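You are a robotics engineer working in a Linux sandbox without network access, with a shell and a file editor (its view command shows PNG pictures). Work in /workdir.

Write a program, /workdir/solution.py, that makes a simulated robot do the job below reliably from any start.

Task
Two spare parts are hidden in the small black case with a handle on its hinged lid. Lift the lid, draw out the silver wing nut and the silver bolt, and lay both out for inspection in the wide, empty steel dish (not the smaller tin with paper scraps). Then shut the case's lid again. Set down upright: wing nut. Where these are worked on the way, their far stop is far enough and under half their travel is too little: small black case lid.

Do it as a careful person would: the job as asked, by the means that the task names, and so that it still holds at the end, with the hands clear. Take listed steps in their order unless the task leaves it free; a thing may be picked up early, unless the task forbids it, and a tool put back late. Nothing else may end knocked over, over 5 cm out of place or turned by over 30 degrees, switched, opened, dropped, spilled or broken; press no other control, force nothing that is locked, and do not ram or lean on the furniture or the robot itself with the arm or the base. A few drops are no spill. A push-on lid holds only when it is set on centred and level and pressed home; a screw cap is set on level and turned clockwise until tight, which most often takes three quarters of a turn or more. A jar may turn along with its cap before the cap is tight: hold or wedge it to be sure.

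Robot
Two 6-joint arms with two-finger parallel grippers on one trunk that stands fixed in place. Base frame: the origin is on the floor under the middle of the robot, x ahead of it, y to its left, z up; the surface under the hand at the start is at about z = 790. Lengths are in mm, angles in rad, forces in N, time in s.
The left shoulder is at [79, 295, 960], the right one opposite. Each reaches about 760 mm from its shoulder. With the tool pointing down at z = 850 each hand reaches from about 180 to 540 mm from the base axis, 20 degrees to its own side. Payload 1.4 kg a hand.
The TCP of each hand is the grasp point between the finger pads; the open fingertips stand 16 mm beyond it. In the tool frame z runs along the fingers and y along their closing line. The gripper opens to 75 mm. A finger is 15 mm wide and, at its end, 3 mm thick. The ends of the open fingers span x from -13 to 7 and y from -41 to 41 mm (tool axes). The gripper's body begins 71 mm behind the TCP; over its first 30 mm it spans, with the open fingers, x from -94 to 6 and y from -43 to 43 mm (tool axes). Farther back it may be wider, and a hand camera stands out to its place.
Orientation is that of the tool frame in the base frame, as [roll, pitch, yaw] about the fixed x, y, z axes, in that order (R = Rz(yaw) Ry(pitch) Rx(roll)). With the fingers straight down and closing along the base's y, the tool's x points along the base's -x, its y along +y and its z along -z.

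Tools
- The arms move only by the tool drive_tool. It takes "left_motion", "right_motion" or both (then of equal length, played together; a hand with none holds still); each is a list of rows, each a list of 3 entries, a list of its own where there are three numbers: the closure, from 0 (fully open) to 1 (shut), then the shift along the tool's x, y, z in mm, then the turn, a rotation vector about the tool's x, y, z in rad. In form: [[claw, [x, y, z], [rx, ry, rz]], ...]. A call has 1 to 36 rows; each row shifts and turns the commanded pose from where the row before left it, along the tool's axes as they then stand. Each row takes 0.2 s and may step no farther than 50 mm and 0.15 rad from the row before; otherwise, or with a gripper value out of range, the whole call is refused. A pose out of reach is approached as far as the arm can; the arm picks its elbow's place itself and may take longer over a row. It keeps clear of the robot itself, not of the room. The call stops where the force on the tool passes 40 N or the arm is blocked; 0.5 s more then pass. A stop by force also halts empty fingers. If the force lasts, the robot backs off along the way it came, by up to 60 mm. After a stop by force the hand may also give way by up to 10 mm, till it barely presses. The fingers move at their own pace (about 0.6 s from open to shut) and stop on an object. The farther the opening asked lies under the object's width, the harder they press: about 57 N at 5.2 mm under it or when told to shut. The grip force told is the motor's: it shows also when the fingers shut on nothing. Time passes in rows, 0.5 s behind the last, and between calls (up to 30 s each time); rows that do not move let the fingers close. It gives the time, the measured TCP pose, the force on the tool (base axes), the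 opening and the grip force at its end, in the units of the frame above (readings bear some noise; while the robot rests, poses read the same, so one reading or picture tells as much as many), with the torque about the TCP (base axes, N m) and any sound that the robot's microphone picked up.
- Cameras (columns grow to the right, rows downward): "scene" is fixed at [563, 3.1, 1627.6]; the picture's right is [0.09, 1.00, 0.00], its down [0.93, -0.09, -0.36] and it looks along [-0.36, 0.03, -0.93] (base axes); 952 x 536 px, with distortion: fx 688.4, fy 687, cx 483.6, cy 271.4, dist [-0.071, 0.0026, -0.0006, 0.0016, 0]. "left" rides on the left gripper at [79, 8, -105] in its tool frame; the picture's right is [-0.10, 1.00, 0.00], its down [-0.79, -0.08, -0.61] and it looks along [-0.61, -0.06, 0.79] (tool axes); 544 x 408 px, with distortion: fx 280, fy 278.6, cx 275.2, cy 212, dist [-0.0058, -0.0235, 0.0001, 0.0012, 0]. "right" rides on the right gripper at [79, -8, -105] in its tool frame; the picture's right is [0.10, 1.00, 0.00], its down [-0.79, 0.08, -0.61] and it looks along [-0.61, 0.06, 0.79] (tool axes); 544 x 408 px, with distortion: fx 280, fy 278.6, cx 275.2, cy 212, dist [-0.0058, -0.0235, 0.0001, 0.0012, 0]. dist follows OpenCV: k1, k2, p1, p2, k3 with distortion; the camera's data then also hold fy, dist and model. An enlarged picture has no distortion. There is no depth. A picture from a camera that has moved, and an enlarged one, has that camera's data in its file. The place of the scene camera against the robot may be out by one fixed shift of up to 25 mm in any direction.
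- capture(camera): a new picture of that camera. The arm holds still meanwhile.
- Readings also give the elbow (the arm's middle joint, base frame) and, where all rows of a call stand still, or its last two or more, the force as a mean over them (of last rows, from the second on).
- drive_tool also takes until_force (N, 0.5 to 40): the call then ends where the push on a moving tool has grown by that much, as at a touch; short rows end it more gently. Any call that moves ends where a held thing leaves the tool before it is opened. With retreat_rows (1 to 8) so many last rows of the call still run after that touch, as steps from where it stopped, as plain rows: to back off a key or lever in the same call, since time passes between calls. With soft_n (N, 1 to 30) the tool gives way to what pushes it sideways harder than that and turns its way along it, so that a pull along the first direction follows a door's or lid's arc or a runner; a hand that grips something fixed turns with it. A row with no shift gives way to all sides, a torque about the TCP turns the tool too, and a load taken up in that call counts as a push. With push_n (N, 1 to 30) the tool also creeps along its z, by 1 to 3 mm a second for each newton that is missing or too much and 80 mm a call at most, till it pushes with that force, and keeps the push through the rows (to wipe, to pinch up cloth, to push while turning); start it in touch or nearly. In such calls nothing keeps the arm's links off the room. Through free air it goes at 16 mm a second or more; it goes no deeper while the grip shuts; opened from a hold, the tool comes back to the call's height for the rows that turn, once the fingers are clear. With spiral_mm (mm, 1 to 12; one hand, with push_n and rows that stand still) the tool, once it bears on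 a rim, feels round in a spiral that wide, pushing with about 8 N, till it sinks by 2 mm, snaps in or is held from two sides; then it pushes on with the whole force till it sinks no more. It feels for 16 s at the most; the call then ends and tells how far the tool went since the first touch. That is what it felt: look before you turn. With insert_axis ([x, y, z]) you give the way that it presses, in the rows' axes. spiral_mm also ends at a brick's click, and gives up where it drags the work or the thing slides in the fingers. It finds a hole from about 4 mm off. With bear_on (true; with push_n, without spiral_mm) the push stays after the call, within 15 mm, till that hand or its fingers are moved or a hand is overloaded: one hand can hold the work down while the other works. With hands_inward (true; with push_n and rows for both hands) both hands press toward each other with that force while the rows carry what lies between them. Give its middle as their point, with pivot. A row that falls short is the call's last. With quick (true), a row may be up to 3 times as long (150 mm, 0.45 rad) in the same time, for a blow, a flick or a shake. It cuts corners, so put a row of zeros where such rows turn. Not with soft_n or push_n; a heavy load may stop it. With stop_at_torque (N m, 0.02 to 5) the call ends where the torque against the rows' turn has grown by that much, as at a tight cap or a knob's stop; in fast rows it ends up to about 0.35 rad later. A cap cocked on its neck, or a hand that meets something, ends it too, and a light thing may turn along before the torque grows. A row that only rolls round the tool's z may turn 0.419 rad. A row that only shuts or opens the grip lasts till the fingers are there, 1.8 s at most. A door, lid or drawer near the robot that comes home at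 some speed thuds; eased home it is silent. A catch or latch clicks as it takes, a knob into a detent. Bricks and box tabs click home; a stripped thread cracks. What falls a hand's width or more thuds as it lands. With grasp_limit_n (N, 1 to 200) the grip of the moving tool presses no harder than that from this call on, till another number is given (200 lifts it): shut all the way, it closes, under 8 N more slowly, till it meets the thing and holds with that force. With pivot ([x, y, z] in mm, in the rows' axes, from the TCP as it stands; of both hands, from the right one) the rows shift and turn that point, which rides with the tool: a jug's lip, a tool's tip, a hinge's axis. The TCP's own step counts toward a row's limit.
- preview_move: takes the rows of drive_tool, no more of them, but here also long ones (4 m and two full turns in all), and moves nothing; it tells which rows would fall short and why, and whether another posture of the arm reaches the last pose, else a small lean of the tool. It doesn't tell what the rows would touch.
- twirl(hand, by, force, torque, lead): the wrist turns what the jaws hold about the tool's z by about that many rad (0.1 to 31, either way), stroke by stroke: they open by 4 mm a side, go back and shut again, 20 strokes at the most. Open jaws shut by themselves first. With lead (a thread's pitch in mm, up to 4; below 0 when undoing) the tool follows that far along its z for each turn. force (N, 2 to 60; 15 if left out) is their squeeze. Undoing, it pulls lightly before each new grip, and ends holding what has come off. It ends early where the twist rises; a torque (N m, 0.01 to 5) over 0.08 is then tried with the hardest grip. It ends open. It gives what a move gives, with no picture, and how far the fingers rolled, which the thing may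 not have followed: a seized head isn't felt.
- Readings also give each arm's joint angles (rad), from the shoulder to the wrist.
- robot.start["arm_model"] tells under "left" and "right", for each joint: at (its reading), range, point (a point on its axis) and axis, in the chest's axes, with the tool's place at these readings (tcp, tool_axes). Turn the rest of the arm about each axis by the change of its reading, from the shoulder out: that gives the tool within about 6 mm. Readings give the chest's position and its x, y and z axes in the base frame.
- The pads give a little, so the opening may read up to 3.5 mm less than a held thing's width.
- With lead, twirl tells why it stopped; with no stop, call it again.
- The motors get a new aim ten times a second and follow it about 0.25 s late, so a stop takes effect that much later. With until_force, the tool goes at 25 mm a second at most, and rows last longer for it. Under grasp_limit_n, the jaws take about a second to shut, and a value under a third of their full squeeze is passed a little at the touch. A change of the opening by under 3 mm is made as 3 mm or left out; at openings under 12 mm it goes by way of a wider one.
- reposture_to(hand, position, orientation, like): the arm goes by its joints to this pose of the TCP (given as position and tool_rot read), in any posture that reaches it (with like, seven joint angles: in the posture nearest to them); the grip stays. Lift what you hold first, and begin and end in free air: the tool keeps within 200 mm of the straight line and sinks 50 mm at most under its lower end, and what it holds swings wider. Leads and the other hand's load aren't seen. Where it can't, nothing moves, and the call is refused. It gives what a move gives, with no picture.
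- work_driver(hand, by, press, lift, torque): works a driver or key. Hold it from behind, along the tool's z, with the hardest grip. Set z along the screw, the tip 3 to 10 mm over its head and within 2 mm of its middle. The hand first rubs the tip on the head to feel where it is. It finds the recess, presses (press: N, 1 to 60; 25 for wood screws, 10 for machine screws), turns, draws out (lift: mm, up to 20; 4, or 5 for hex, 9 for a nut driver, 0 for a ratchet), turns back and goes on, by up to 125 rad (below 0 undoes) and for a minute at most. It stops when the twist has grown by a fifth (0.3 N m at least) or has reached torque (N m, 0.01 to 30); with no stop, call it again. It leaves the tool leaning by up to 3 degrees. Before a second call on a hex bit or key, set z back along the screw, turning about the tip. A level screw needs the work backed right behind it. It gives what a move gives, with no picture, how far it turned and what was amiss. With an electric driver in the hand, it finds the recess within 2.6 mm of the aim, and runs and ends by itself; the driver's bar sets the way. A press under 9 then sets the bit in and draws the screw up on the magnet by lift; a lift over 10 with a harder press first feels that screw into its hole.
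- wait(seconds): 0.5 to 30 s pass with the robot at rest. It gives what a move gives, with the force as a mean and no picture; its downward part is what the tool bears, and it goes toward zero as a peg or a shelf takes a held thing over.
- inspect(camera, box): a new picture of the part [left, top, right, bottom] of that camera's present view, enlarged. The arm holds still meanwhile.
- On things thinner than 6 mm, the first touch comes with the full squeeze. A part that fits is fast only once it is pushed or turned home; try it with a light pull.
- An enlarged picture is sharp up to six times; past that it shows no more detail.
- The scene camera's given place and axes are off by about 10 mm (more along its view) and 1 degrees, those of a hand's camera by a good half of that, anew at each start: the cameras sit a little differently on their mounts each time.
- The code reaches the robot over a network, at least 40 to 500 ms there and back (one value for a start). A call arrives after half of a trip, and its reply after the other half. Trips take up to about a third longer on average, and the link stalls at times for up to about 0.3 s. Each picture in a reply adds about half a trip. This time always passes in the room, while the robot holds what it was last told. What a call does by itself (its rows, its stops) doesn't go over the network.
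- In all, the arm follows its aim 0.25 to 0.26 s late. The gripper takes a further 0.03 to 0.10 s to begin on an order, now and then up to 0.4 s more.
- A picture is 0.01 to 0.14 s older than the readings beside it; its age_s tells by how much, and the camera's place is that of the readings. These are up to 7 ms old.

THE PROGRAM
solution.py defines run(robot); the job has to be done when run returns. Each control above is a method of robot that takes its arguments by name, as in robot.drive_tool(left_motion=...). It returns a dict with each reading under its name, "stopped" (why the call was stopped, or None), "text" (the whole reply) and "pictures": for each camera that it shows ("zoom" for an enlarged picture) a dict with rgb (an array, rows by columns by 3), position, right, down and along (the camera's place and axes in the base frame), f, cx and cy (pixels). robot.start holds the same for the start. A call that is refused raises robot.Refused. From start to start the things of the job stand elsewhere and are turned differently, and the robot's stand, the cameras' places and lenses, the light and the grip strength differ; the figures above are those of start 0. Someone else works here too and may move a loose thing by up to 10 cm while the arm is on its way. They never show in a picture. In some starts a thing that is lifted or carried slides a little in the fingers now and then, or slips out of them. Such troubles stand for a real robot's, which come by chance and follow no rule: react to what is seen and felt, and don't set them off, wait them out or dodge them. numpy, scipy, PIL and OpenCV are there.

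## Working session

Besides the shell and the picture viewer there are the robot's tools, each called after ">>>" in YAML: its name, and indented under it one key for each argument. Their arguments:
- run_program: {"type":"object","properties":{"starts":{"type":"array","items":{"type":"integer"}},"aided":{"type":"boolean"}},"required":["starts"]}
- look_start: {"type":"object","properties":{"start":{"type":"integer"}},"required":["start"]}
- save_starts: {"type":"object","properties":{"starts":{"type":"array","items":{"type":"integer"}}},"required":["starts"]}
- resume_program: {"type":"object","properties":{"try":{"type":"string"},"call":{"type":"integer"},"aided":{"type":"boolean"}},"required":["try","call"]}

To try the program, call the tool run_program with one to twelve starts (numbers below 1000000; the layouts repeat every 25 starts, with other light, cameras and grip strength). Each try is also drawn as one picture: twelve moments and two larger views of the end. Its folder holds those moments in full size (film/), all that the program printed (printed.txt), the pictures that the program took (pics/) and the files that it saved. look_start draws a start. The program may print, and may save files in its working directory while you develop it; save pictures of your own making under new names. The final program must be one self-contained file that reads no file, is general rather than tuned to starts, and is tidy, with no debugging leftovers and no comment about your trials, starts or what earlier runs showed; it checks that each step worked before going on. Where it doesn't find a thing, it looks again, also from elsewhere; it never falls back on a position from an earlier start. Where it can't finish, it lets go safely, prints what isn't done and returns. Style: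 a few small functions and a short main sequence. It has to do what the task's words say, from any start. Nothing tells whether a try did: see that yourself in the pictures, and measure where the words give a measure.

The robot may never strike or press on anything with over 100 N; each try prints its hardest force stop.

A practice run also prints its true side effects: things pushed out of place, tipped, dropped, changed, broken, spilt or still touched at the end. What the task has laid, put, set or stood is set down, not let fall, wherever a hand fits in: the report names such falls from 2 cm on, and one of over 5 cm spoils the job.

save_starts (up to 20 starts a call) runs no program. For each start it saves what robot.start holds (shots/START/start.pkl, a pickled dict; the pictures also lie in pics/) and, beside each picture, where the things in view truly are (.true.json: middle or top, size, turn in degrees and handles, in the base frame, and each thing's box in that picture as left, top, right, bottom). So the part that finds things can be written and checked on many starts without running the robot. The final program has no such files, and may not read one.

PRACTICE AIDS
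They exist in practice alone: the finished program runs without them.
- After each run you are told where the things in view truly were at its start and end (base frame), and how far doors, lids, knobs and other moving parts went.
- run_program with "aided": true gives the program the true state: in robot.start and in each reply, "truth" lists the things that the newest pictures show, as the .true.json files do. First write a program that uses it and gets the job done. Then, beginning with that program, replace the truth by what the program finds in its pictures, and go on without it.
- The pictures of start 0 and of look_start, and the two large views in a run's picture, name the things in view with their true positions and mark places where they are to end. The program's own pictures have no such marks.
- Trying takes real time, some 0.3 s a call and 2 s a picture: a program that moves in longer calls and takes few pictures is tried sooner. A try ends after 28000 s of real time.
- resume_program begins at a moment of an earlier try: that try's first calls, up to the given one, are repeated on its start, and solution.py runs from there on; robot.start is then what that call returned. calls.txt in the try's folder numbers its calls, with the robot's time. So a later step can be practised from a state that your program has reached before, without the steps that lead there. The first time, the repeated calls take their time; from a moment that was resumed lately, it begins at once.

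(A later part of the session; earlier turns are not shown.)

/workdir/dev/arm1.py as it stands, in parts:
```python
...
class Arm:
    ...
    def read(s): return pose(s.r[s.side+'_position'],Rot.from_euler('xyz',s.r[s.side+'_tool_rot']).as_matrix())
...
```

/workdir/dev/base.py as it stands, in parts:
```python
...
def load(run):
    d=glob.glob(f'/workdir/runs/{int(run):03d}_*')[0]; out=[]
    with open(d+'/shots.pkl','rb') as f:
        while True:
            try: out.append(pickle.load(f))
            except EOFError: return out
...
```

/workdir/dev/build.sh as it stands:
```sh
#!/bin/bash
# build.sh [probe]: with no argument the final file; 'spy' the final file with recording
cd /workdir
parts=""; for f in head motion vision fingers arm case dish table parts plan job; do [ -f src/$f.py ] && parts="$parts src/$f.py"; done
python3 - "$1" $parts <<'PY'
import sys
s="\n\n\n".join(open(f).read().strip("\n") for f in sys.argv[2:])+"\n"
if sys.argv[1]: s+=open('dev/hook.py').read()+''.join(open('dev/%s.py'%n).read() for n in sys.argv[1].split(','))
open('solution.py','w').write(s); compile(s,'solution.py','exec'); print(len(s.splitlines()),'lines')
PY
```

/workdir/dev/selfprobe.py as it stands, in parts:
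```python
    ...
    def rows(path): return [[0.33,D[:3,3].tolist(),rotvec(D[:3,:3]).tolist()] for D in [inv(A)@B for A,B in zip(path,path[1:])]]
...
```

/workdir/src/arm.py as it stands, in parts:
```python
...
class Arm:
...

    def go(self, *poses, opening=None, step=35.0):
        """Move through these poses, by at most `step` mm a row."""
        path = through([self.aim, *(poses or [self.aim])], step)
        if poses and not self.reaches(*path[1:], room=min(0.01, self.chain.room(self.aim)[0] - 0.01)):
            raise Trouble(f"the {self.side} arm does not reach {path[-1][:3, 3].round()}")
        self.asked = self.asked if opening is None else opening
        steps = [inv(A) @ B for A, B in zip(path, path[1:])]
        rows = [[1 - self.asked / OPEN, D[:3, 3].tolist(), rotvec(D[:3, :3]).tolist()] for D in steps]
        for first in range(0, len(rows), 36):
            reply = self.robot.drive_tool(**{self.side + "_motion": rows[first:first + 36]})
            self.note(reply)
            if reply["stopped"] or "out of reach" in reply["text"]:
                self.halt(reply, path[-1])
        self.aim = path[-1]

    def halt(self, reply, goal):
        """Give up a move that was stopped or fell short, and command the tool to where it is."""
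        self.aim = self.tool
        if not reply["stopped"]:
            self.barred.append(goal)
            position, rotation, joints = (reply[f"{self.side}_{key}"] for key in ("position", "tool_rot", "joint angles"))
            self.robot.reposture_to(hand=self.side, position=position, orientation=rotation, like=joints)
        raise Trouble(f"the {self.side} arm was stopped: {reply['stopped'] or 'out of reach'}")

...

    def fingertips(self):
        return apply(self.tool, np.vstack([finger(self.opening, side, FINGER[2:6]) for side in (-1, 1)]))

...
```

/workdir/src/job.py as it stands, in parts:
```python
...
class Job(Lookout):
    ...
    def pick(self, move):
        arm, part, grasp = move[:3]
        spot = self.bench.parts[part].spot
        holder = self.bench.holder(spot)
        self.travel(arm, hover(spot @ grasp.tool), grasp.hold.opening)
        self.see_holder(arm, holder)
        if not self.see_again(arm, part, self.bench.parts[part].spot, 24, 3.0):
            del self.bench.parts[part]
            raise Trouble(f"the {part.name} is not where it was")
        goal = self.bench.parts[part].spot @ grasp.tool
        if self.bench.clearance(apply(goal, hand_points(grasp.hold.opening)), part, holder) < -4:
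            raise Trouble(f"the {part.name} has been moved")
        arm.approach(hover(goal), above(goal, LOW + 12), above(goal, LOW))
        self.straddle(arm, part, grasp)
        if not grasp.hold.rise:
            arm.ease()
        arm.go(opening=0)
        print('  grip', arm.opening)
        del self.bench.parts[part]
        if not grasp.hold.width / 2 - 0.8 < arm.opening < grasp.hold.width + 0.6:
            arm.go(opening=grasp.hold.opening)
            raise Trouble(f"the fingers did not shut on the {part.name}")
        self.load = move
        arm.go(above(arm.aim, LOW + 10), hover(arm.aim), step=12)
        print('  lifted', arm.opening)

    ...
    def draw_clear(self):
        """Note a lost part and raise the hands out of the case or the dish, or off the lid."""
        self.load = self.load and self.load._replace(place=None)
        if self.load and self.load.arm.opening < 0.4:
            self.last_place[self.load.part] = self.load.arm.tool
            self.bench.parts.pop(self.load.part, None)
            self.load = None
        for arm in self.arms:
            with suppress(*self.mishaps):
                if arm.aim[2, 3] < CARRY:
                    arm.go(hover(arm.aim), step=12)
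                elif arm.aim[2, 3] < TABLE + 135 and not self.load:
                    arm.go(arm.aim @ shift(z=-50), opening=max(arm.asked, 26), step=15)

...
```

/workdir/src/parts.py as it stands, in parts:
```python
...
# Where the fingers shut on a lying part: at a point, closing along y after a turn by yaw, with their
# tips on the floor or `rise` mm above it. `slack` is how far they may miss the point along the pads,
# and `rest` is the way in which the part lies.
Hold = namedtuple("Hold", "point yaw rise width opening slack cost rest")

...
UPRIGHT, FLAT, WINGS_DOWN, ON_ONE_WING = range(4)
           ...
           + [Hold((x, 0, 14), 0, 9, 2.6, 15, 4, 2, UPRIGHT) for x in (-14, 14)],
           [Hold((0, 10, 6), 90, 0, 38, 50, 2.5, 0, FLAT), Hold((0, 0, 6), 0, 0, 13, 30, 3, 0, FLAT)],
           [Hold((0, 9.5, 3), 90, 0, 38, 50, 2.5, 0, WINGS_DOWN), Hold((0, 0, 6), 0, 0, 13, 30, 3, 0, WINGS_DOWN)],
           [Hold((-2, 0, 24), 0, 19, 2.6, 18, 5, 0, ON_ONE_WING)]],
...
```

```bash
cd /workdir && rm -rf src_old7 && cp -r src src_old7 && python3 - <<'E'
import re
def sub(f,a,b):
    s=open(f).read(); assert s.count(a)==1,(f,a,s.count(a)); open(f,'w').write(s.replace(a,b))
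sub('src/arm.py','''    def go(self, *poses, opening=None, step=35.0):
        """Move through these poses, by at most `step` mm a row."""
''','''    def go(self, *poses, opening=None, step=35.0, **options):
        """Move through these poses, by at most `step` mm a row."""
''')
sub('src/arm.py','''self.robot.drive_tool(**{self.side + "_motion": rows[first:first + 36]})''','''self.robot.drive_tool(**{self.side + "_motion": rows[first:first + 36]}, **options)''')
sub('src/arm.py','''            position, rotation, joints = (reply[f"{self.side}_{key}"] for key in ("position", "tool_rot", "joint angles"))
            self.robot.reposture_to(hand=self.side, position=position, orientation=rotation, like=joints)
''','''            self.robot.reposture_to(hand=self.side, position=reply[self.side + "_position"],
                                    orientation=reply[self.side + "_tool_rot"], like=reply[self.side + "_joint angles"])
''')
sub('src/job.py','''        arm.go(opening=0)
        print('  grip', arm.opening)
        del self.bench.parts[part]
''','''        del self.bench.parts[part]
        arm.go(opening=0, grasp_limit_n=grasp.hold.squeeze)
        print('  grip', arm.opening)
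''')
sub('src/parts.py','''# tips on the floor or `rise` mm above it. `slack` is how far they may miss the point along the pads,
# and `rest` is the way in which the part lies.
Hold = namedtuple("Hold", "point yaw rise width opening slack cost rest")''','''# tips on the floor or `rise` mm above it. `slack` is how far they may miss the point along the pads,
# and `rest` is the way in which the part lies. Rounded ends get a light `squeeze`, or they would spring out.
Hold = namedtuple("Hold", "point yaw rise width opening slack cost rest squeeze", defaults=[200])''')
sub('src/parts.py','2.5, 0, FLAT), Hold((0, 0, 6), 0, 0, 13, 30, 3, 0, FLAT)]','2.5, 0, FLAT, 7), Hold((0, 0, 6), 0, 0, 13, 30, 3, 0, FLAT)]')
sub('src/parts.py','2.5, 0, WINGS_DOWN), Hold(','2.5, 0, WINGS_DOWN, 7), Hold(')
E
cat dev/dropmany.py; cat dev/drop.py; cat dev/hook.py; cat dev/spy.py; dev/build.sh spy,dropmany
```

```text
# practice harness: lets the nut fall several times and lays it out again
import os
START=int(os.getcwd().split('start')[-1].split('/')[0]); RNG=np.random.default_rng(START)
_fill=Job.fill_dish
def _f(s):
    if getattr(s,'been',0): return
    s.been=1
    for k in range(4):
        def take():
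            if NUT not in s.bench.parts: s.locate(NUT)
            for _ in range(3):
                m=s.bench.next_move(s.arms,NUT)
                if not m: raise Trouble('no move')
                if m.arm.has_bearings: return s.pick(m)
                s.take_bearings(m.arm)
        if not s.persist(take): return
        arm=s.load.arm; where=['table','case','table','dish'][(k+START)%4]
        for _ in range(200):
            p={'table':lambda:np.array(s.bench.free[RNG.integers(len(s.bench.free))]),'case':lambda:s.bench.case[:2,3]+RNG.uniform(-1,1,2)*(15,35),'dish':lambda:s.bench.dish[:2,3]+RNG.uniform(-15,15,2)}[where]()
            g=tool_at((*p,TABLE+{'table':50,'case':62,'dish':68}[where]),RNG.uniform(-180,180))@turn('x',RNG.choice([-52,52]))
            if arm.chain.room(g,bent=True)[0]>.15 and s.bench.clearance(apply(g,hand_points(30)))>8 and apply(g,hand_points(30))[:,2].min()>TABLE+15 and (where!='table' or abs(p[1]-s.bench.case[1,3]+150)<45): break
            if _==150: where='table'
        def drop():
            s.travel(arm,g); arm.go(opening=30); arm.go(opening=0)
        try: drop()
        except s.mishaps as t: print(t); arm.go(opening=30); arm.go(opening=0)
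        s.unsure=True; s.troubles=0; n=s.robot.n; print('DROPPED',where,p)
        ok=s.persist(s.lay_out,NUT)
        x=s.robot.truth['wing nut']; print('DROP result',ok,'calls',s.robot.n-n,x['centre'],x['tilt'])
        if not ok: return
Job.fill_dish=_f
Job.shut_lid=lambda s:None
_loc=Job.locate
def _l(s,part):
    try: _loc(s,part)
    finally:
        x=s.robot.truth.get(part.name,{}); c=s.robot.truth.get('small black case',{}); y=s.bench.parts.get(part)
        print('LOCATED',y and (s.bench.holder(y.spot),(y.spot-s.bench.case)[:3,3].round().tolist(),round(heading(y.spot)),y.rest),'truth',np.subtract(x.get('centre',0),c.get('centre',0)),x.get('yaw'),x.get('tilt'))
Job.locate=_l
# practice harness: lets each part fall once on its way
import os
START=int(os.getcwd().split('start')[-1].split('/')[0]) if 'start' in os.getcwd() else int(time.time())
RNG=np.random.default_rng(START); JOB=[]
DROPS={p:[RNG.choice(['lift','travel'],p=[.35,.65]),RNG.uniform(.15,1)] for p in PARTS}
_init=Job.__init__
def _i(s,r): _init(s,r); JOB.append(s); print('DROPS',START,[(p.name,d) for p,d in DROPS.items()])
Job.__init__=_i
_go2=Arm.go
def _g2(s,*poses,**k):
    import sys
    L=JOB and JOB[0].load; caller=sys._getframe(1).f_code.co_name
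    if L and L.arm is s and L.part in DROPS and caller=={'lift':'pick','travel':'move'}[DROPS[L.part][0]]:
        kind,f=DROPS.pop(L.part); path=through([s.aim,*poses],5); f=f if kind=='travel' else .4+.6*f
        _go2(s,*path[:max(2,int(f*len(path)))][1::3],**k); _go2(s,opening=s.opening+9); _go2(s,opening=0)
        print('DROPPED',L.part.name,kind,round(f,2),s.tool[:3,3]); raise Trouble('dropped')
    _go2(s,*poses,**k)
Arm.go=_g2
_loc=Job.locate
def _l(s,part):
    try: _loc(s,part)
    finally:
        x=s.robot.truth.get(part.name,{}); c=s.robot.truth.get('small black case',{}); y=s.bench.parts.get(part)
        print('LOCATED',part.name,y and (s.bench.holder(y.spot),(y.spot-s.bench.case)[:3,3],round(heading(y.spot)),y.rest),'truth',np.subtract(x.get('centre',0),c.get('centre',0)),x.get('yaw'),x.get('tilt'))
Job.locate=_l

# ---- development hooks
import pickle, time
np.set_printoptions(precision=1, suppress=True, linewidth=170)
class Spy:
    def __init__(s, robot):
        s.robot=robot; s.start=robot.start; s.Refused=robot.Refused; s.truth={}; s.n=0; s.keep(robot.start); s.tag=''
    def keep(s, r):
        s.last=r
        for x in r.get('truth') or []: s.truth[x['name']]=x
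    def __getattr__(s, k):
        f=getattr(s.robot,k)
        def g(**kw):
            r=f(**kw); s.n+=1; s.keep(r)
            if r.get('stopped') and 'as much as was asked' not in r['stopped']: print('   [call %d stopped: %s]'%(s.n,r['stopped']))
            if 'heard' in r['text']: print('   [call %d %s]'%(s.n,r['text'][r['text'].index('heard'):][:60].strip()))
            if k in('capture','inspect') and kw['camera']=='scene': record(s,'scene',list(r['pictures'].values())[0])
            return r
        return g
def record(spy,cam,pic,**kw):
    with open('shots.pkl','ab') as f: pickle.dump(dict(cam=cam,pic=pic,truth=dict(spy.truth),call=spy.n,tag=spy.tag,**kw),f)
_view=Arm.view
def _v(s,picture):
    record(s.robot,s.side,picture,tool=s.tool,aim=s.aim,opening=s.opening,mount=s.mount)
    return _view(s,picture)
Arm.view=_v
def show(T): return '%s rot %s'%(T[:3,3],np.degrees(rotvec(T[:3,:3])))
_go=Arm.go
def _g(s,*a,**k):
    _go(s,*a,**k); d=(s.aim-s.tool)[:3,3]; r=np.degrees(np.linalg.norm(rotvec(s.aim[:3,:3].T@s.tool[:3,:3])))
    if np.linalg.norm(d)>17 or r>5: print('   [call %d LAG %s %s rot %.1f at %s q %s]'%(s.robot.n,s.side,d,r,s.tool[:3,3],s.robot.last[s.side+'_joint angles']))
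Arm.go=_g
_find=find_part
def find_part(view,part,ground,reach,depth=2.0,rest=None):
    out=_find(view,part,ground,reach,depth,rest)
    with open('finds.pkl','ab') as f: pickle.dump(dict(call=SPY[0].n,clear=np.packbits(view.clear>.5),part=part.name,ground=ground,reach=reach,depth=depth,rest=rest,out=out),f)
    return out
_read=read_case
def read_case(view,frame,*a,**k):
    out=_read(view,frame,*a,**k)
    if a: return out
    with open('reads.pkl','ab') as f: pickle.dump(dict(call=SPY[0].n,frame=frame,k={a:[list(x) for x in b] if a=='lids' else b for a,b in k.items()},out=tuple(out)),f)
    return out
SPY=[]
_run=run
def run(robot):
    spy=Spy(robot); SPY.append(spy)
    def wrap(name):
        f=getattr(Job,name)
        def g(s,*a,**k):
            spy.tag=name+' '+' '.join(x.name for x in a if isinstance(x,Part))+' '.join(x.part.name for x in a if isinstance(x,Move)); print('>',spy.tag,'call',spy.n); t=time.process_time()
            try: return f(s,*a,**k)
            finally:
                if 'handle' in name or 'swing' in name: print('   lidtruth',spy.truth.get('small black case lid',{}).get('now'),spy.truth.get('small black case',{}).get('centre'))
                if name in('pick','place'): print('   truth',[(n,x['centre'],x.get('yaw'),x.get('tilt'),x.get('foot_top_z')) for n,x in spy.truth.items() if n in('wing nut','bolt')])
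        setattr(Job,name,g)
    for n in 'survey raise_by_handle lower_by_handle swing_by_edge pick place view_case view_dish locate review'.split(): wrap(n)
    import sys,traceback
    out=sys.stdout; sys.stdout=open('log.txt','w',buffering=1)
    try: _run(spy)
    except Exception: traceback.print_exc(file=sys.stdout)
    print('cpu',round(time.process_time())); sys.stdout=out
    print(''.join([l for l in open('log.txt') if 'Trouble:' in l or 'Error' in l or 'heard' in l or 'cpu' in l or 'one' in l[:8] or l[:4] in ('DROP','LOCA')]))
_touch=Arm.touch_down
def _t(s,goal):
    seq=[]; go=s.go
    def g(*a,**k): go(*a,**k); seq.append('%.1f/%.1f(%.0f)'%(s.aim[2,3]-goal[2,3],s.tool[2,3]-goal[2,3],s.robot.last[s.side+'_force'][2]))
    s.go=g
    try: return _touch(s,goal)
    finally: del s.go; print('  descent',' '.join(seq))
Arm.touch_down=_t
1685 lines
```

>>> run_program:
  starts: [62,35]
  aided: true

```text
start 62: the program ran to its end; ended at 1165 s after 801 calls; force stops 0; side effects: none; picture: runs/043_start62/film.png
truly, at the start (base frame, mm): small black case lid middle [451.0, 150.0, 835.0], turned to -0.0 degrees (shut 0.0, open 100.0); screw dish top [377.0, -75.0, 804.0], turned 12.0 degrees; steel parts dish middle [377.0, -75.0, 811.0], turned 12.0 degrees; small black case middle [450.0, 150.0, 808.0], turned -90.0 degrees; short white plate middle [615.0, 380.0, 795.0], turned 1.0 degrees; batch card middle [615.0, 90.0, 791.0], turned -87.0 degrees; liner paper wad middle [610.0, -191.0, 801.0]; scrap tin middle [630.0, -200.0, 820.0], turned -90.0 degrees; liner paper wad middle [628.0, -220.0, 803.0]; liner paper wad middle [649.0, -193.0, 799.0]
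truly, at the end (base frame, mm): small black case lid middle [510.0, 149.0, 865.0], turned to 100.0 degrees (shut 0.0, open 100.0); wing nut middle [362.0, -55.0, 814.0], turned 41.0 degrees; screw dish top [377.0, -75.0, 804.0], turned 12.0 degrees; bolt middle [452.0, 179.0, 803.0], turned -91.0 degrees
truly, parts that move: small black case lid turns from 0 (shut) to 100 (open) degrees: -0 at the start, -0 to 100 on the way, 100 at the end
LOCATED ('case', [0.0, -36.0, 3.0], 90, 0) truth [ -1. -35.  -4.] -90.0 0
DROPPED table [420.  40.]
LOCATED ('table', [-60.0, -120.0, 1.0], -142, 0) truth [ -62. -119.   -8.] 38.0 0
DROP result True calls 42 [364.0, -53.0, 814.0] 0
Trouble: the wing nut is not where it was.
LOCATED ('dish', [-104.0, -230.0, 13.0], -149, 0) truth [ -98. -229.    6.] 36.0 0
DROPPED dish [403.5 -73.5]
LOCATED ('dish', [-60.0, -260.0, 14.0], 162, 2) truth [ -53. -261.    1.] -16.0 114
Trouble: the left arm was stopped: stopped in row 3 (left hand): the held thing left the tool; the commanded pose is now the measured one.
Trouble: the wing nut did not come down on its place.
LOCATED ('table', [-103.0, -0.0, 3.0], 133, 2) truth [-107.    0.  -13.] -46.0 114
Trouble: the left arm was stopped: stopped in row 3 (left hand): the held thing left the tool; the commanded pose is now the measured one.
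Trouble: the wing nut did not come down on its place.
LOCATED ('table', [-105.0, -0.0, 1.0], 128, 2) truth [-109.   -2.  -13.] -52.0 114
Trouble: the left arm was stopped: stopped in row 2 (left hand): the held thing left the tool; the commanded pose is now the measured one.
Trouble: the wing nut did not come down on its place.
LOCATED ('table', [-107.0, -2.0, 0.0], 121, 1) truth [-112.   -3.  -12.] -57.0 90
DROP result True calls 253 [396.0, -62.0, 814.0] 0
DROPPED table [380.  40.]
LOCATED ('table', [-30.0, -127.0, -2.0], -41, 0) truth [ -32. -125.   -8.] -40.0 0
DROP result True calls 50 [354.0, -71.0, 814.0] 0
DROPPED case [482.5 157.5]
LOCATED ('case', [15.0, -10.0, 4.0], -129, 2) truth [ 19. -13.  -9.] 52.0 114
Trouble: the fingers did not shut on the wing nut.
LOCATED ('table', [-107.0, 85.0, 1.0], -51, 1) truth [-103.   92.  -12.] 129.0 90
Trouble: the left arm was stopped: stopped in row 5 (left hand): the held thing left the tool; the commanded pose is now the measured one.
Trouble: the wing nut did not come down on its place.
LOCATED ('table', [-134.0, 82.0, 1.0], 88, 2) truth [-137.   86.  -13.] 90.0 114
Trouble: the left arm was stopped: stopped in row 3 (left hand): the held thing left the tool; the commanded pose is now the measured one.
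Trouble: the wing nut did not come down on its place.
LOCATED ('table', [-101.0, -54.0, 1.0], 116, 2) truth [-108.  -56.  -13.] 117.0 114
DROP result True calls 304 [362.0, -55.0, 814.0] 0
Not done: the bolt is not laid out in the dish; the lid is not shut.
cpu 275

start 35: the program ran to its end; ended at 708 s after 522 calls; force stops 0; side effects: none; picture: runs/043_start35/film.png
truly, at the start (base frame, mm): small black case lid middle [401.0, 150.0, 835.0], turned to -0.0 degrees (shut 0.0, open 100.0); screw dish top [366.0, -109.0, 804.0], turned 158.0 degrees; steel parts dish middle [366.0, -109.0, 811.0], turned 158.0 degrees; small black case middle [400.0, 150.0, 808.0], turned -90.0 degrees; short white plate middle [565.0, 380.0, 795.0], turned 1.0 degrees; batch card middle [565.0, 90.0, 791.0], turned -87.0 degrees; liner paper wad middle [560.0, -191.0, 801.0]; scrap tin middle [580.0, -200.0, 820.0], turned -90.0 degrees; liner paper wad middle [578.0, -220.0, 803.0]; liner paper wad middle [599.0, -193.0, 799.0]
truly, at the end (base frame, mm): small black case lid middle [469.0, 149.0, 865.0], turned to 100.0 degrees (shut 0.0, open 100.0); wing nut middle [386.0, -113.0, 814.0], turned 101.0 degrees; screw dish top [366.0, -109.0, 804.0], turned 158.0 degrees; bolt middle [390.0, 173.0, 803.0], turned -101.0 degrees; small black case middle [413.0, 148.0, 808.0], turned -89.0 degrees; short white plate middle [565.0, 380.0, 795.0], turned 1.0 degrees; steel parts dish middle [366.0, -109.0, 811.0], turned 158.0 degrees
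truly, parts that move: small black case lid turns from 0 (shut) to 100 (open) degrees: -0 at the start, -0 to 100 on the way, 100 at the end
LOCATED ('case', [1.0, -35.0, 6.0], 91, 0) truth [  1. -35.  -4.] -89.0 0
DROPPED dish [343.4 -98.4]
LOCATED ('dish', [-53.0, -285.0, 14.0], 8, 0) truth [ -49. -288.    6.] 11.0 0
DROP result True calls 45 [364.0, -127.0, 814.0] 0
DROPPED table [360.  40.]
LOCATED ('table', [-32.0, -134.0, -0.0], -118, 0) truth [ -25. -128.   -8.] 62.0 0
DROP result True calls 50 [354.0, -79.0, 814.0] 0
DROPPED case [390.7 149.8]
LOCATED ('case', [14.0, 15.0, 5.0], -57, 1) truth [19. 18. -8.] -57.0 90
Trouble: the fingers did not shut on the wing nut.
LOCATED ('case', [19.0, 18.0, 5.0], 85, 0) truth [20. 18. -4.] -95.0 0
Trouble: the fingers did not shut on the wing nut.
LOCATED ('case', [22.0, 18.0, 5.0], 82, 0) truth [23. 17. -4.] -99.0 0
DROP result True calls 112 [346.0, -93.0, 814.0] 0
DROPPED table [320.  40.]
LOCATED ('table', [-113.0, -192.0, 1.0], -21, 2) truth [-112. -191.  -13.] 162.0 114
Trouble: the fingers did not shut on the wing nut.
LOCATED ('table', [-78.0, -54.0, -1.0], -5, 1) truth [-72. -43. -12.] 176.0 90
DROP result True calls 175 [386.0, -113.0, 814.0] 0
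Not done: the bolt is not laid out in the dish; the lid is not shut.
cpu 207
```

```bash
cd /workdir && grep -n -E "grasp|grip|lifted|touch|Trouble|DROP|LOCA|truth|call .* stopped" runs/043_start62/log.txt | cut -c1-220 | sed -n 15,140p
```

```text
56:  touched 1.3 [-0.1 -0.7 -1.3] 11.6
58:   truth [('bolt', [451.0, 179.0, 803.0], -90.0, 0, [794.0, 811.0]), ('wing nut', [364.0, -53.0, 814.0], 40.0, 0, [804.0, 823.0])]
59:DROP result True calls 42 [364.0, -53.0, 814.0] 0
65:   truth [('bolt', [451.0, 179.0, 803.0], -90.0, 0, [794.0, 811.0]), ('wing nut', [353.0, -80.0, 814.0], 36.0, 0, [804.0, 823.0])]
66:Trouble: the wing nut is not where it was.
73:LOCATED ('dish', [-104.0, -230.0, 13.0], -149, 0) truth [ -98. -229.    6.] 36.0 0
79:  touch 0.4 reading [-0.6  0.3 -0.4]
82:  grip 11.4
83:  lifted 11.4
84:   truth [('bolt', [451.0, 179.0, 803.0], -90.0, 0, [794.0, 811.0]), ('wing nut', [347.0, -83.0, 857.0], 36.0, 2, [847.0, 867.0])]
85:DROPPED dish [403.5 -73.5]
92:LOCATED ('dish', [-60.0, -260.0, 14.0], 162, 2) truth [ -53. -261.    1.] -16.0 114
93:grasp wing nut left (0, 0, 6) [-165.5   14.5    3.7] [380. 160.] 2
96:grasp wing nut left (0, 0, 6) [-165.5   14.5    3.7] [380. 160.] 2
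102:  touch 0.5 reading [-2.9 -0.5 -4.3]
105:  grip 7.8
106:  lifted 7.8
107:   truth [('bolt', [451.0, 179.0, 803.0], -90.0, 0, [794.0, 811.0]), ('wing nut', [388.0, -103.0, 845.0], -18.0, 79, [836.0, 854.0])]
110:  touched 2.3 [-1.  -0.5 -2.1] 7.6
112:   truth [('bolt', [451.0, 179.0, 803.0], -90.0, 0, [794.0, 811.0]), ('wing nut', [346.0, 149.0, 795.0], -40.0, 114, [786.0, 805.0])]
113:grasp wing nut left (0, 9.5, 3) [-180.  -33.  -90.] [380.  60.] 0
118:  touch 4.6 reading [ 2.7  0.3 -3.7]
121:  grip 36.2
122:   [call 201 stopped: stopped in row 3 (left hand): the held thing left the tool; the commanded pose is now the measured one]
123:   truth [('bolt', [451.0, 179.0, 803.0], -90.0, 0, [794.0, 811.0]), ('wing nut', [344.0, 149.0, 795.0], -46.0, 114, [786.0, 805.0])]
124:Trouble: the left arm was stopped: stopped in row 3 (left hand): the held thing left the tool; the commanded pose is now the measured one.
128:  touched -13.0 [ 9.7 -0.3  8.9] 0.0
129:   truth [('bolt', [451.0, 179.0, 803.0], -90.0, 0, [794.0, 811.0]), ('wing nut', [344.0, 149.0, 795.0], -46.0, 114, [786.0, 805.0])]
130:Trouble: the wing nut did not come down on its place.
140:LOCATED ('table', [-103.0, -0.0, 3.0], 133, 2) truth [-107.    0.  -13.] -46.0 114
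141:grasp wing nut left (0, 9.5, 3) [-180.  -33.  -90.] [380.  60.] 0
146:  touch 2.5 reading [ 1.4 -0.2 -2. ]
149:  grip 35.6
150:   [call 255 stopped: stopped in row 3 (left hand): the held thing left the tool; the commanded pose is now the measured one]
151:   truth [('bolt', [451.0, 179.0, 803.0], -90.0, 0, [794.0, 811.0]), ('wing nut', [342.0, 147.0, 795.0], -52.0, 114, [786.0, 805.0])]
152:Trouble: the left arm was stopped: stopped in row 3 (left hand): the held thing left the tool; the commanded pose is now the measured one.
156:  touched -11.0 [8.2 1.1 7.5] 0.0
157:   truth [('bolt', [451.0, 179.0, 803.0], -90.0, 0, [794.0, 811.0]), ('wing nut', [342.0, 147.0, 795.0], -52.0, 114, [786.0, 805.0])]
158:Trouble: the wing nut did not come down on its place.
170:LOCATED ('table', [-105.0, -0.0, 1.0], 128, 2) truth [-109.   -2.  -13.] -52.0 114
171:grasp wing nut left (0, 9.5, 3) [-180.  -33.  -90.] [380.  60.] 0
176:  touch 2.9 reading [ 1.9 -0.6 -2.2]
179:  grip 31.8
180:   [call 311 stopped: stopped in row 2 (left hand): the held thing left the tool; the commanded pose is now the measured one]
181:   truth [('bolt', [451.0, 179.0, 803.0], -90.0, 0, [794.0, 811.0]), ('wing nut', [336.0, 144.0, 795.0], -62.0, 114, [786.0, 805.0])]
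182:Trouble: the left arm was stopped: stopped in row 2 (left hand): the held thing left the tool; the commanded pose is now the measured one.
186:  touched -11.0 [7.9 0.7 7.9] 0.0
187:   truth [('bolt', [451.0, 179.0, 803.0], -90.0, 0, [794.0, 811.0]), ('wing nut', [339.0, 146.0, 796.0], -57.0, 90, [790.0, 802.0])]
188:Trouble: the wing nut did not come down on its place.
205:LOCATED ('table', [-107.0, -2.0, 0.0], 121, 1) truth [-112.   -3.  -12.] -57.0 90
206:grasp wing nut left (0, 10, 6) [180.  32.  90.] [417.5 -56. ] 0
211:  touch -0.4 reading [0.1 0.3 0.3]
214:  grip 37.2
215:  lifted 37.2
216:   truth [('bolt', [451.0, 179.0, 803.0], -90.0, 0, [794.0, 811.0]), ('wing nut', [335.0, 152.0, 851.0], -60.0, 89, [844.0, 858.0])]
220:  touched -0.3 [-0.1  0.8  0.3] 37.2
222:   truth [('bolt', [451.0, 179.0, 803.0], -90.0, 0, [794.0, 811.0]), ('wing nut', [396.0, -62.0, 814.0], 116.0, 0, [804.0, 823.0])]
223:DROP result True calls 253 [396.0, -62.0, 814.0] 0
229:  touch 2.1 reading [-0.3  0.2 -2.3]
232:  grip 11.6
233:  lifted 11.4
234:   truth [('bolt', [451.0, 179.0, 803.0], -90.0, 0, [794.0, 811.0]), ('wing nut', [394.0, -64.0, 849.0], 117.0, 2, [839.0, 858.0])]
235:DROPPED table [380.  40.]
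247:LOCATED ('table', [-30.0, -127.0, -2.0], -41, 0) truth [ -32. -125.   -8.] -40.0 0
248:grasp wing nut left (0, 0, 5) [-175.9   15.  -178.9] [373.7 -67. ] 0
253:  touch 2.4 reading [-1.2 -0.7 -3.4]
256:  grip 11.4
257:  lifted 11.4
258:   truth [('bolt', [451.0, 179.0, 803.0], -90.0, 0, [794.0, 811.0]), ('wing nut', [415.0, 29.0, 849.0], -40.0, 4, [839.0, 860.0])]
262:  touched 2.4 [-0.8 -0.  -2.3] 11.4
264:   truth [('bolt', [451.0, 179.0, 803.0], -90.0, 0, [794.0, 811.0]), ('wing nut', [354.0, -71.0, 814.0], -60.0, 0, [804.0, 823.0])]
265:DROP result True calls 50 [354.0, -71.0, 814.0] 0
273:  touch -0.5 reading [ 0.  -0.4  0.4]
276:  grip 11.6
277:  lifted 11.6
278:   truth [('bolt', [451.0, 179.0, 803.0], -90.0, 0, [794.0, 811.0]), ('wing nut', [350.0, -75.0, 858.0], -60.0, 2, [848.0, 867.0])]
279:DROPPED case [482.5 157.5]
290:LOCATED ('case', [15.0, -10.0, 4.0], -129, 2) truth [ 19. -13.  -9.] 52.0 114
291:grasp wing nut left (0, 0, 6) [ 172.    -5.  -179.3] [380. 260.] 2
297:  touch -1.7 reading [-0.1  0.  -0.5]
300:  grip 10.0
301:  lifted 10.0
302:   truth [('bolt', [452.0, 179.0, 803.0], -91.0, 0, [794.0, 811.0]), ('wing nut', [467.0, 137.0, 848.0], 59.0, 85, [839.0, 857.0])]
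305:  touched 5.5 [-0.2 -0.1 -5.5] 9.8
307:   truth [('bolt', [452.0, 179.0, 803.0], -91.0, 0, [794.0, 811.0]), ('wing nut', [353.0, 261.0, 796.0], -172.0, 90, [790.0, 802.0])]
308:grasp wing nut left (0, 10, 6) [180.  32.  90.] [417.9 -55.9] 0
313:  touch 1.1 reading [-0.9 -0.3 -1. ]
317:  touch -0.1 reading [ 0.3  0.8 -0.2]
320:  grip 0.0
321:   truth [('bolt', [452.0, 179.0, 803.0], -91.0, 0, [794.0, 811.0]), ('wing nut', [351.0, 241.0, 796.0], 129.0, 90, [790.0, 802.0])]
322:Trouble: the fingers did not shut on the wing nut.
330:LOCATED ('table', [-107.0, 85.0, 1.0], -51, 1) truth [-103.   92.  -12.] 129.0 90
331:grasp wing nut left (0, 10, 6) [-180.  -22.  -90.] [380.  60.] 0
336:  touch 3.0 reading [ 2.1  0.3 -2.4]
339:  grip 37.2
340:   [call 609 stopped: stopped in row 5 (left hand): the held thing left the tool; the commanded pose is now the measured one]
341:   truth [('bolt', [452.0, 179.0, 803.0], -91.0, 0, [794.0, 811.0]), ('wing nut', [317.0, 235.0, 795.0], 90.0, 114, [786.0, 805.0])]
342:Trouble: the left arm was stopped: stopped in row 5 (left hand): the held thing left the tool; the commanded pose is now the measured one.
346:  touched -10.4 [ 7.5 -0.3  7.5] 0.0
347:   truth [('bolt', [452.0, 179.0, 803.0], -91.0, 0, [794.0, 811.0]), ('wing nut', [317.0, 235.0, 795.0], 90.0, 114, [786.0, 805.0])]
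348:Trouble: the wing nut did not come down on its place.
360:LOCATED ('table', [-134.0, 82.0, 1.0], 88, 2) truth [-137.   86.  -13.] 90.0 114
361:grasp wing nut left (0, 9.5, 3) [180.   5.  90.] [380. 100.] 2
366:  touch -1.2 reading [-0.1  0.   1.1]
369:  grip 37.2
370:  lifted 37.2
371:   truth [('bolt', [452.0, 179.0, 803.0], -91.0, 0, [794.0, 811.0]), ('wing nut', [313.0, 238.0, 852.0], 90.0, 111, [842.0, 863.0])]
374:  touched 2.4 [ 0.6  0.1 -2.4] 37.2
376:   truth [('bolt', [452.0, 179.0, 803.0], -91.0, 0, [794.0, 811.0]), ('wing nut', [349.0, 93.0, 795.0], 121.0, 114, [786.0, 805.0])]
377:grasp wing nut left (0, 9.5, 3) [-180.  -33.  -90.] [380.  60.] 0
382:  touch 2.0 reading [ 1.3 -0.3 -1.5]
385:  grip 35.2
386:   [call 697 stopped: stopped in row 3 (left hand): the held thing left the tool; the commanded pose is now the measured one]
387:   truth [('bolt', [452.0, 179.0, 803.0], -91.0, 0, [794.0, 811.0]), ('wing nut', [346.0, 93.0, 795.0], 117.0, 114, [786.0, 805.0])]
388:Trouble: the left arm was stopped: stopped in row 3 (left hand): the held thing left the tool; the commanded pose is now the measured one.
392:  touched -10.7 [7.3 0.9 8.3] 0.0
393:   truth [('bolt', [452.0, 179.0, 803.0], -91.0, 0, [794.0, 811.0]), ('wing nut', [346.0, 93.0, 795.0], 117.0, 114, [786.0, 805.0])]
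394:Trouble: the wing nut did not come down on its place.
402:LOCATED ('table', [-101.0, -54.0, 1.0], 116, 2) truth [-108.  -56.  -13.] 117.0 114
403:grasp wing nut left (0, 9.5, 3) [-180.  -33.  -90.] [380. 160.] 0
408:  touch 1.5 reading [ 0.8  0.4 -1.4]
411:  grip 29.6
412:  lifted 29.4
413:   truth [('bolt', [452.0, 179.0, 803.0], -91.0, 0, [794.0, 811.0]), ('wing nut', [339.0, 93.0, 845.0], 98.0, 105, [834.0, 856.0])]
416:  touched -7.1 [ 4.6 -2.3  6. ] 29.0
418:   truth [('bolt', [452.0, 179.0, 803.0], -91.0, 0, [794.0, 811.0]), ('wing nut', [356.0, 163.0, 800.0], -89.0, 0, [790.0, 809.0])]
```

```bash
cd /workdir && python3 - <<'E'
def sub(f,a,b):
    s=open(f).read(); assert s.count(a)==1,(f,a,s.count(a)); open(f,'w').write(s.replace(a,b))
sub('src/arm.py','''    def fingertips(self):''','''    def is_empty(self):
        """Give shutting fingers time to meet, and tell whether they have."""
        self.go(*[self.aim] * 6)
        return self.opening < 0.4

    def fingertips(self):''')
sub('src/job.py','''        if self.load and self.load.arm.opening < 0.4:
''','''        if self.load and self.load.arm.is_empty():
''')
E
dev/build.sh spy
```

```text
1651 lines
```

>>> run_program:
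  starts: [75,76,77,78,79,80,81,82]
  aided: true

```text
start 75: the program ran to its end; ended at 191 s after 134 calls; force stops 0; side effects: none; picture: runs/044_start75/film.png
truly, at the start (base frame, mm): small black case lid middle [401.0, 100.0, 835.0], turned to -0.0 degrees (shut 0.0, open 100.0); screw dish top [397.0, -94.0, 804.0], turned -150.0 degrees; small black case middle [400.0, 100.0, 808.0], turned -90.0 degrees; steel parts dish middle [397.0, -94.0, 811.0], turned -150.0 degrees; short white plate middle [565.0, 330.0, 795.0], turned 1.0 degrees; batch card middle [565.0, 40.0, 791.0], turned -87.0 degrees; liner paper wad middle [560.0, -241.0, 801.0]; scrap tin middle [580.0, -250.0, 820.0], turned -90.0 degrees; liner paper wad middle [578.0, -270.0, 803.0]; liner paper wad middle [599.0, -243.0, 799.0]
truly, at the end (base frame, mm): small black case lid middle [406.0, 98.0, 835.0], turned to -0.0 degrees (shut 0.0, open 100.0); wing nut middle [376.0, -77.0, 814.0], turned -59.0 degrees; screw dish top [397.0, -94.0, 804.0], turned -150.0 degrees; bolt middle [379.0, -122.0, 813.0], turned -40.0 degrees; short white plate middle [565.0, 330.0, 795.0], turned 1.0 degrees; steel parts dish middle [397.0, -94.0, 811.0], turned -150.0 degrees; small black case middle [406.0, 98.0, 808.0], turned -90.0 degrees
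truly, parts that move: small black case lid turns from 0 (shut) to 100 (open) degrees: -0 at the start, -0 to 100 on the way, -0 at the end
   [call 124 heard: thud]
Done.
cpu 30

start 76: the program ran to its end; ended at 265 s after 217 calls; force stops 0; side effects: none; picture: runs/044_start76/film.png
truly, at the start (base frame, mm): small black case lid middle [451.0, 150.0, 835.0], turned to -0.0 degrees (shut 0.0, open 100.0); screw dish top [397.0, -190.0, 804.0], turned 152.0 degrees; small black case middle [450.0, 150.0, 808.0], turned -90.0 degrees; steel parts dish middle [397.0, -190.0, 811.0], turned 152.0 degrees; short white plate middle [615.0, 380.0, 795.0], turned 1.0 degrees; batch card middle [615.0, 90.0, 791.0], turned -87.0 degrees; liner paper wad middle [610.0, -191.0, 801.0]; scrap tin middle [630.0, -200.0, 820.0], turned -90.0 degrees
truly, at the end (base frame, mm): small black case lid middle [454.0, 150.0, 835.0], turned to -0.0 degrees (shut 0.0, open 100.0); wing nut middle [395.0, -170.0, 814.0], turned 19.0 degrees; screw dish top [397.0, -190.0, 804.0], turned 152.0 degrees; bolt middle [398.0, -214.0, 813.0], turned 178.0 degrees; steel parts dish middle [397.0, -190.0, 811.0], turned 152.0 degrees
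truly, parts that move: small black case lid turns from 0 (shut) to 100 (open) degrees: -0 at the start, -0 to 100 on the way, -0 at the end; start button slides from 0 (shut) to 5 (open) mm: -0 at the start, -0 to -0 on the way, -0 at the end
   [call 206 heard: thud]
Done.
cpu 42

start 77: the program ran to its end; ended at 210 s after 128 calls; force stops 0; side effects: none; picture: runs/044_start77/film.png
truly, at the start (base frame, mm): small black case lid middle [451.0, 150.0, 835.0], turned to -0.0 degrees (shut 0.0, open 100.0); screw dish top [410.0, -122.0, 804.0], turned -172.0 degrees; small black case middle [450.0, 150.0, 808.0], turned -90.0 degrees; steel parts dish middle [410.0, -122.0, 811.0], turned -172.0 degrees; short white plate middle [615.0, 380.0, 795.0], turned 1.0 degrees; batch card middle [615.0, 90.0, 791.0], turned -87.0 degrees; liner paper wad middle [610.0, -191.0, 801.0]; scrap tin middle [630.0, -200.0, 820.0], turned -90.0 degrees
truly, at the end (base frame, mm): small black case lid middle [456.0, 150.0, 835.0], turned to -0.0 degrees (shut 0.0, open 100.0); wing nut middle [385.0, -97.0, 814.0], turned -58.0 degrees; screw dish top [410.0, -122.0, 804.0], turned -172.0 degrees; bolt middle [431.0, -103.0, 813.0], turned -40.0 degrees; steel parts dish middle [410.0, -122.0, 811.0], turned -172.0 degrees; small black case middle [456.0, 150.0, 808.0], turned -89.0 degrees
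truly, parts that move: small black case lid turns from 0 (shut) to 100 (open) degrees: -0 at the start, -0 to 100 on the way, -0 at the end; start button slides from 0 (shut) to 5 (open) mm: -0 at the start, -0 to -0 on the way, -0 at the end
   [call 117 heard: thud]
Done.
cpu 28

start 78: the program ran to its end; ended at 225 s after 182 calls; force stops 0; side effects: none; picture: runs/044_start78/film.png
truly, at the start (base frame, mm): small black case lid middle [450.0, 100.0, 835.0], turned to -0.0 degrees (shut 0.0, open 100.0); screw dish top [415.0, -115.0, 804.0], turned 88.0 degrees; steel parts dish middle [415.0, -115.0, 811.0], turned 88.0 degrees; small black case middle [450.0, 100.0, 808.0], turned -90.0 degrees; short white plate middle [615.0, 330.0, 795.0], turned 1.0 degrees; batch card middle [615.0, 40.0, 791.0], turned -87.0 degrees; liner paper wad middle [610.0, -240.0, 801.0]; scrap tin middle [630.0, -250.0, 820.0], turned -90.0 degrees
truly, at the end (base frame, mm): small black case lid middle [452.0, 99.0, 835.0], turned to -0.0 degrees (shut 0.0, open 100.0); wing nut middle [409.0, -97.0, 814.0], turned -38.0 degrees; screw dish top [415.0, -115.0, 804.0], turned 88.0 degrees; bolt middle [398.0, -131.0, 813.0], turned -39.0 degrees; steel parts dish middle [415.0, -115.0, 811.0], turned 88.0 degrees; small black case middle [452.0, 99.0, 808.0], turned -90.0 degrees
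truly, parts that move: small black case lid turns from 0 (shut) to 100 (open) degrees: -0 at the start, -0 to 100 on the way, -0 at the end
Trouble: the bolt is not where it was set down.
   [call 171 heard: thud]
Done.
cpu 38

start 79: the program ran to its end; ended at 189 s after 138 calls; force stops 0; side effects: none; picture: runs/044_start79/film.png
truly, at the start (base frame, mm): small black case lid middle [401.0, 100.0, 835.0], turned to -0.0 degrees (shut 0.0, open 100.0); screw dish top [417.0, -208.0, 804.0], turned -84.0 degrees; small black case middle [400.0, 100.0, 808.0], turned -90.0 degrees; steel parts dish middle [417.0, -208.0, 811.0], turned -84.0 degrees; short white plate middle [565.0, 330.0, 795.0], turned 1.0 degrees; batch card middle [565.0, 40.0, 791.0], turned -87.0 degrees; liner paper wad middle [560.0, -241.0, 801.0]; scrap tin middle [580.0, -250.0, 820.0], turned -90.0 degrees; liner paper wad middle [578.0, -270.0, 803.0]; liner paper wad middle [599.0, -243.0, 799.0]; rubber stamp middle [710.0, 80.0, 829.0], turned -90.0 degrees
truly, at the end (base frame, mm): small black case lid middle [403.0, 100.0, 835.0], turned to -0.0 degrees (shut 0.0, open 100.0); wing nut middle [418.0, -185.0, 814.0], turned -156.0 degrees; screw dish top [417.0, -208.0, 804.0], turned -84.0 degrees; bolt middle [414.0, -228.0, 813.0], turned -177.0 degrees; steel parts dish middle [417.0, -208.0, 811.0], turned -84.0 degrees; liner paper wad middle [560.0, -241.0, 801.0]
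truly, parts that move: small black case lid turns from 0 (shut) to 100 (open) degrees: -0 at the start, -0 to 100 on the way, -0 at the end; emergency stop knob slides from 0 (shut) to 7 (open) mm: 0 at the start, 0 to 0 on the way, 0 at the end; count reset button slides from 0 (shut) to 5 (open) mm: -0 at the start, -0 to -0 on the way, -0 at the end
   [call 127 heard: thud]
Done.
cpu 33

start 80: the program ran to its end; ended at 197 s after 149 calls; force stops 0; side effects: none; picture: runs/044_start80/film.png
truly, at the start (base frame, mm): small black case lid middle [451.0, 100.0, 835.0], turned to -0.0 degrees (shut 0.0, open 100.0); screw dish top [395.0, -87.0, 804.0], turned 57.0 degrees; steel parts dish middle [395.0, -87.0, 811.0], turned 57.0 degrees; small black case middle [450.0, 100.0, 808.0], turned -90.0 degrees; batch card middle [615.0, 40.0, 791.0], turned -87.0 degrees; short white plate middle [615.0, 330.0, 795.0], turned 1.0 degrees; scrap tin middle [630.0, -250.0, 820.0], turned -90.0 degrees
truly, at the end (base frame, mm): small black case lid middle [458.0, 98.0, 835.0], turned to -0.0 degrees (shut 0.0, open 100.0); wing nut middle [375.0, -66.0, 814.0], turned -39.0 degrees; screw dish top [395.0, -87.0, 804.0], turned 57.0 degrees; bolt middle [374.0, -116.0, 813.0], turned -40.0 degrees; steel parts dish middle [395.0, -87.0, 811.0], turned 57.0 degrees
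truly, parts that move: small black case lid turns from 0 (shut) to 100 (open) degrees: -0 at the start, -0 to 100 on the way, -0 at the end; start button slides from 0 (shut) to 5 (open) mm: -0 at the start, -0 to -0 on the way, -0 at the end; stop button slides from 0 (shut) to 5 (open) mm: -0 at the start, -0 to -0 on the way, -0 at the end; jog button slides from 0 (shut) to 5 (open) mm: -0 at the start, -0 to -0 on the way, -0 at the end
Trouble: the bolt is not where it was.
   [call 138 heard: thud]
Done.
cpu 34

start 81: the program ran to its end; ended at 255 s after 178 calls; force stops 0; side effects: none; picture: runs/044_start81/film.png
truly, at the start (base frame, mm): small black case lid middle [451.0, 100.0, 835.0], turned to -0.0 degrees (shut 0.0, open 100.0); screw dish top [455.0, -247.0, 804.0], turned 173.0 degrees; small black case middle [450.0, 100.0, 808.0], turned -90.0 degrees; steel parts dish middle [455.0, -247.0, 811.0], turned 173.0 degrees; batch card middle [615.0, 40.0, 791.0], turned -87.0 degrees; liner paper wad middle [610.0, -241.0, 801.0]; short white plate middle [615.0, 330.0, 795.0], turned 1.0 degrees; scrap tin middle [630.0, -250.0, 820.0], turned -90.0 degrees
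truly, at the end (base frame, mm): small black case lid middle [454.0, 101.0, 835.0], turned to -0.0 degrees (shut 0.0, open 100.0); wing nut middle [457.0, -268.0, 814.0], turned 178.0 degrees; screw dish top [455.0, -247.0, 804.0], turned 173.0 degrees; bolt middle [451.0, -222.0, 813.0], turned 178.0 degrees; steel parts dish middle [455.0, -247.0, 811.0], turned 173.0 degrees
truly, parts that move: small black case lid turns from 0 (shut) to 100 (open) degrees: -0 at the start, -0 to 100 on the way, -0 at the end
Trouble: the bolt is not where it was set down.
   [call 167 heard: thud]
Done.
cpu 79

start 82: the program ran to its end; ended at 310 s after 215 calls; force stops 0; side effects: none; picture: runs/044_start82/film.png
truly, at the start (base frame, mm): small black case lid middle [450.0, 100.0, 835.0], turned to -0.0 degrees (shut 0.0, open 100.0); screw dish top [435.0, -217.0, 804.0], turned -121.0 degrees; small black case middle [450.0, 100.0, 808.0], turned -90.0 degrees; steel parts dish middle [435.0, -217.0, 811.0], turned -121.0 degrees; batch card middle [615.0, 40.0, 791.0], turned -87.0 degrees; short white plate middle [615.0, 330.0, 795.0], turned 1.0 degrees; liner paper wad middle [610.0, -240.0, 801.0]
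truly, at the end (base frame, mm): small black case lid middle [453.0, 101.0, 835.0], turned to -0.0 degrees (shut 0.0, open 100.0); wing nut middle [441.0, -193.0, 814.0], turned -160.0 degrees; screw dish top [435.0, -217.0, 804.0], turned -121.0 degrees; bolt middle [432.0, -239.0, 813.0], turned -2.0 degrees; steel parts dish middle [435.0, -217.0, 811.0], turned -121.0 degrees
truly, parts that move: small black case lid turns from 0 (shut) to 100 (open) degrees: -0 at the start, -0 to 100 on the way, -0 at the end; start button slides from 0 (shut) to 5 (open) mm: -0 at the start, -0 to -0 on the way, -0 at the end
Trouble: the wing nut has been moved.
Trouble: the fingers did not shut on the wing nut.
   [call 204 heard: thud]
Done.
cpu 97
```

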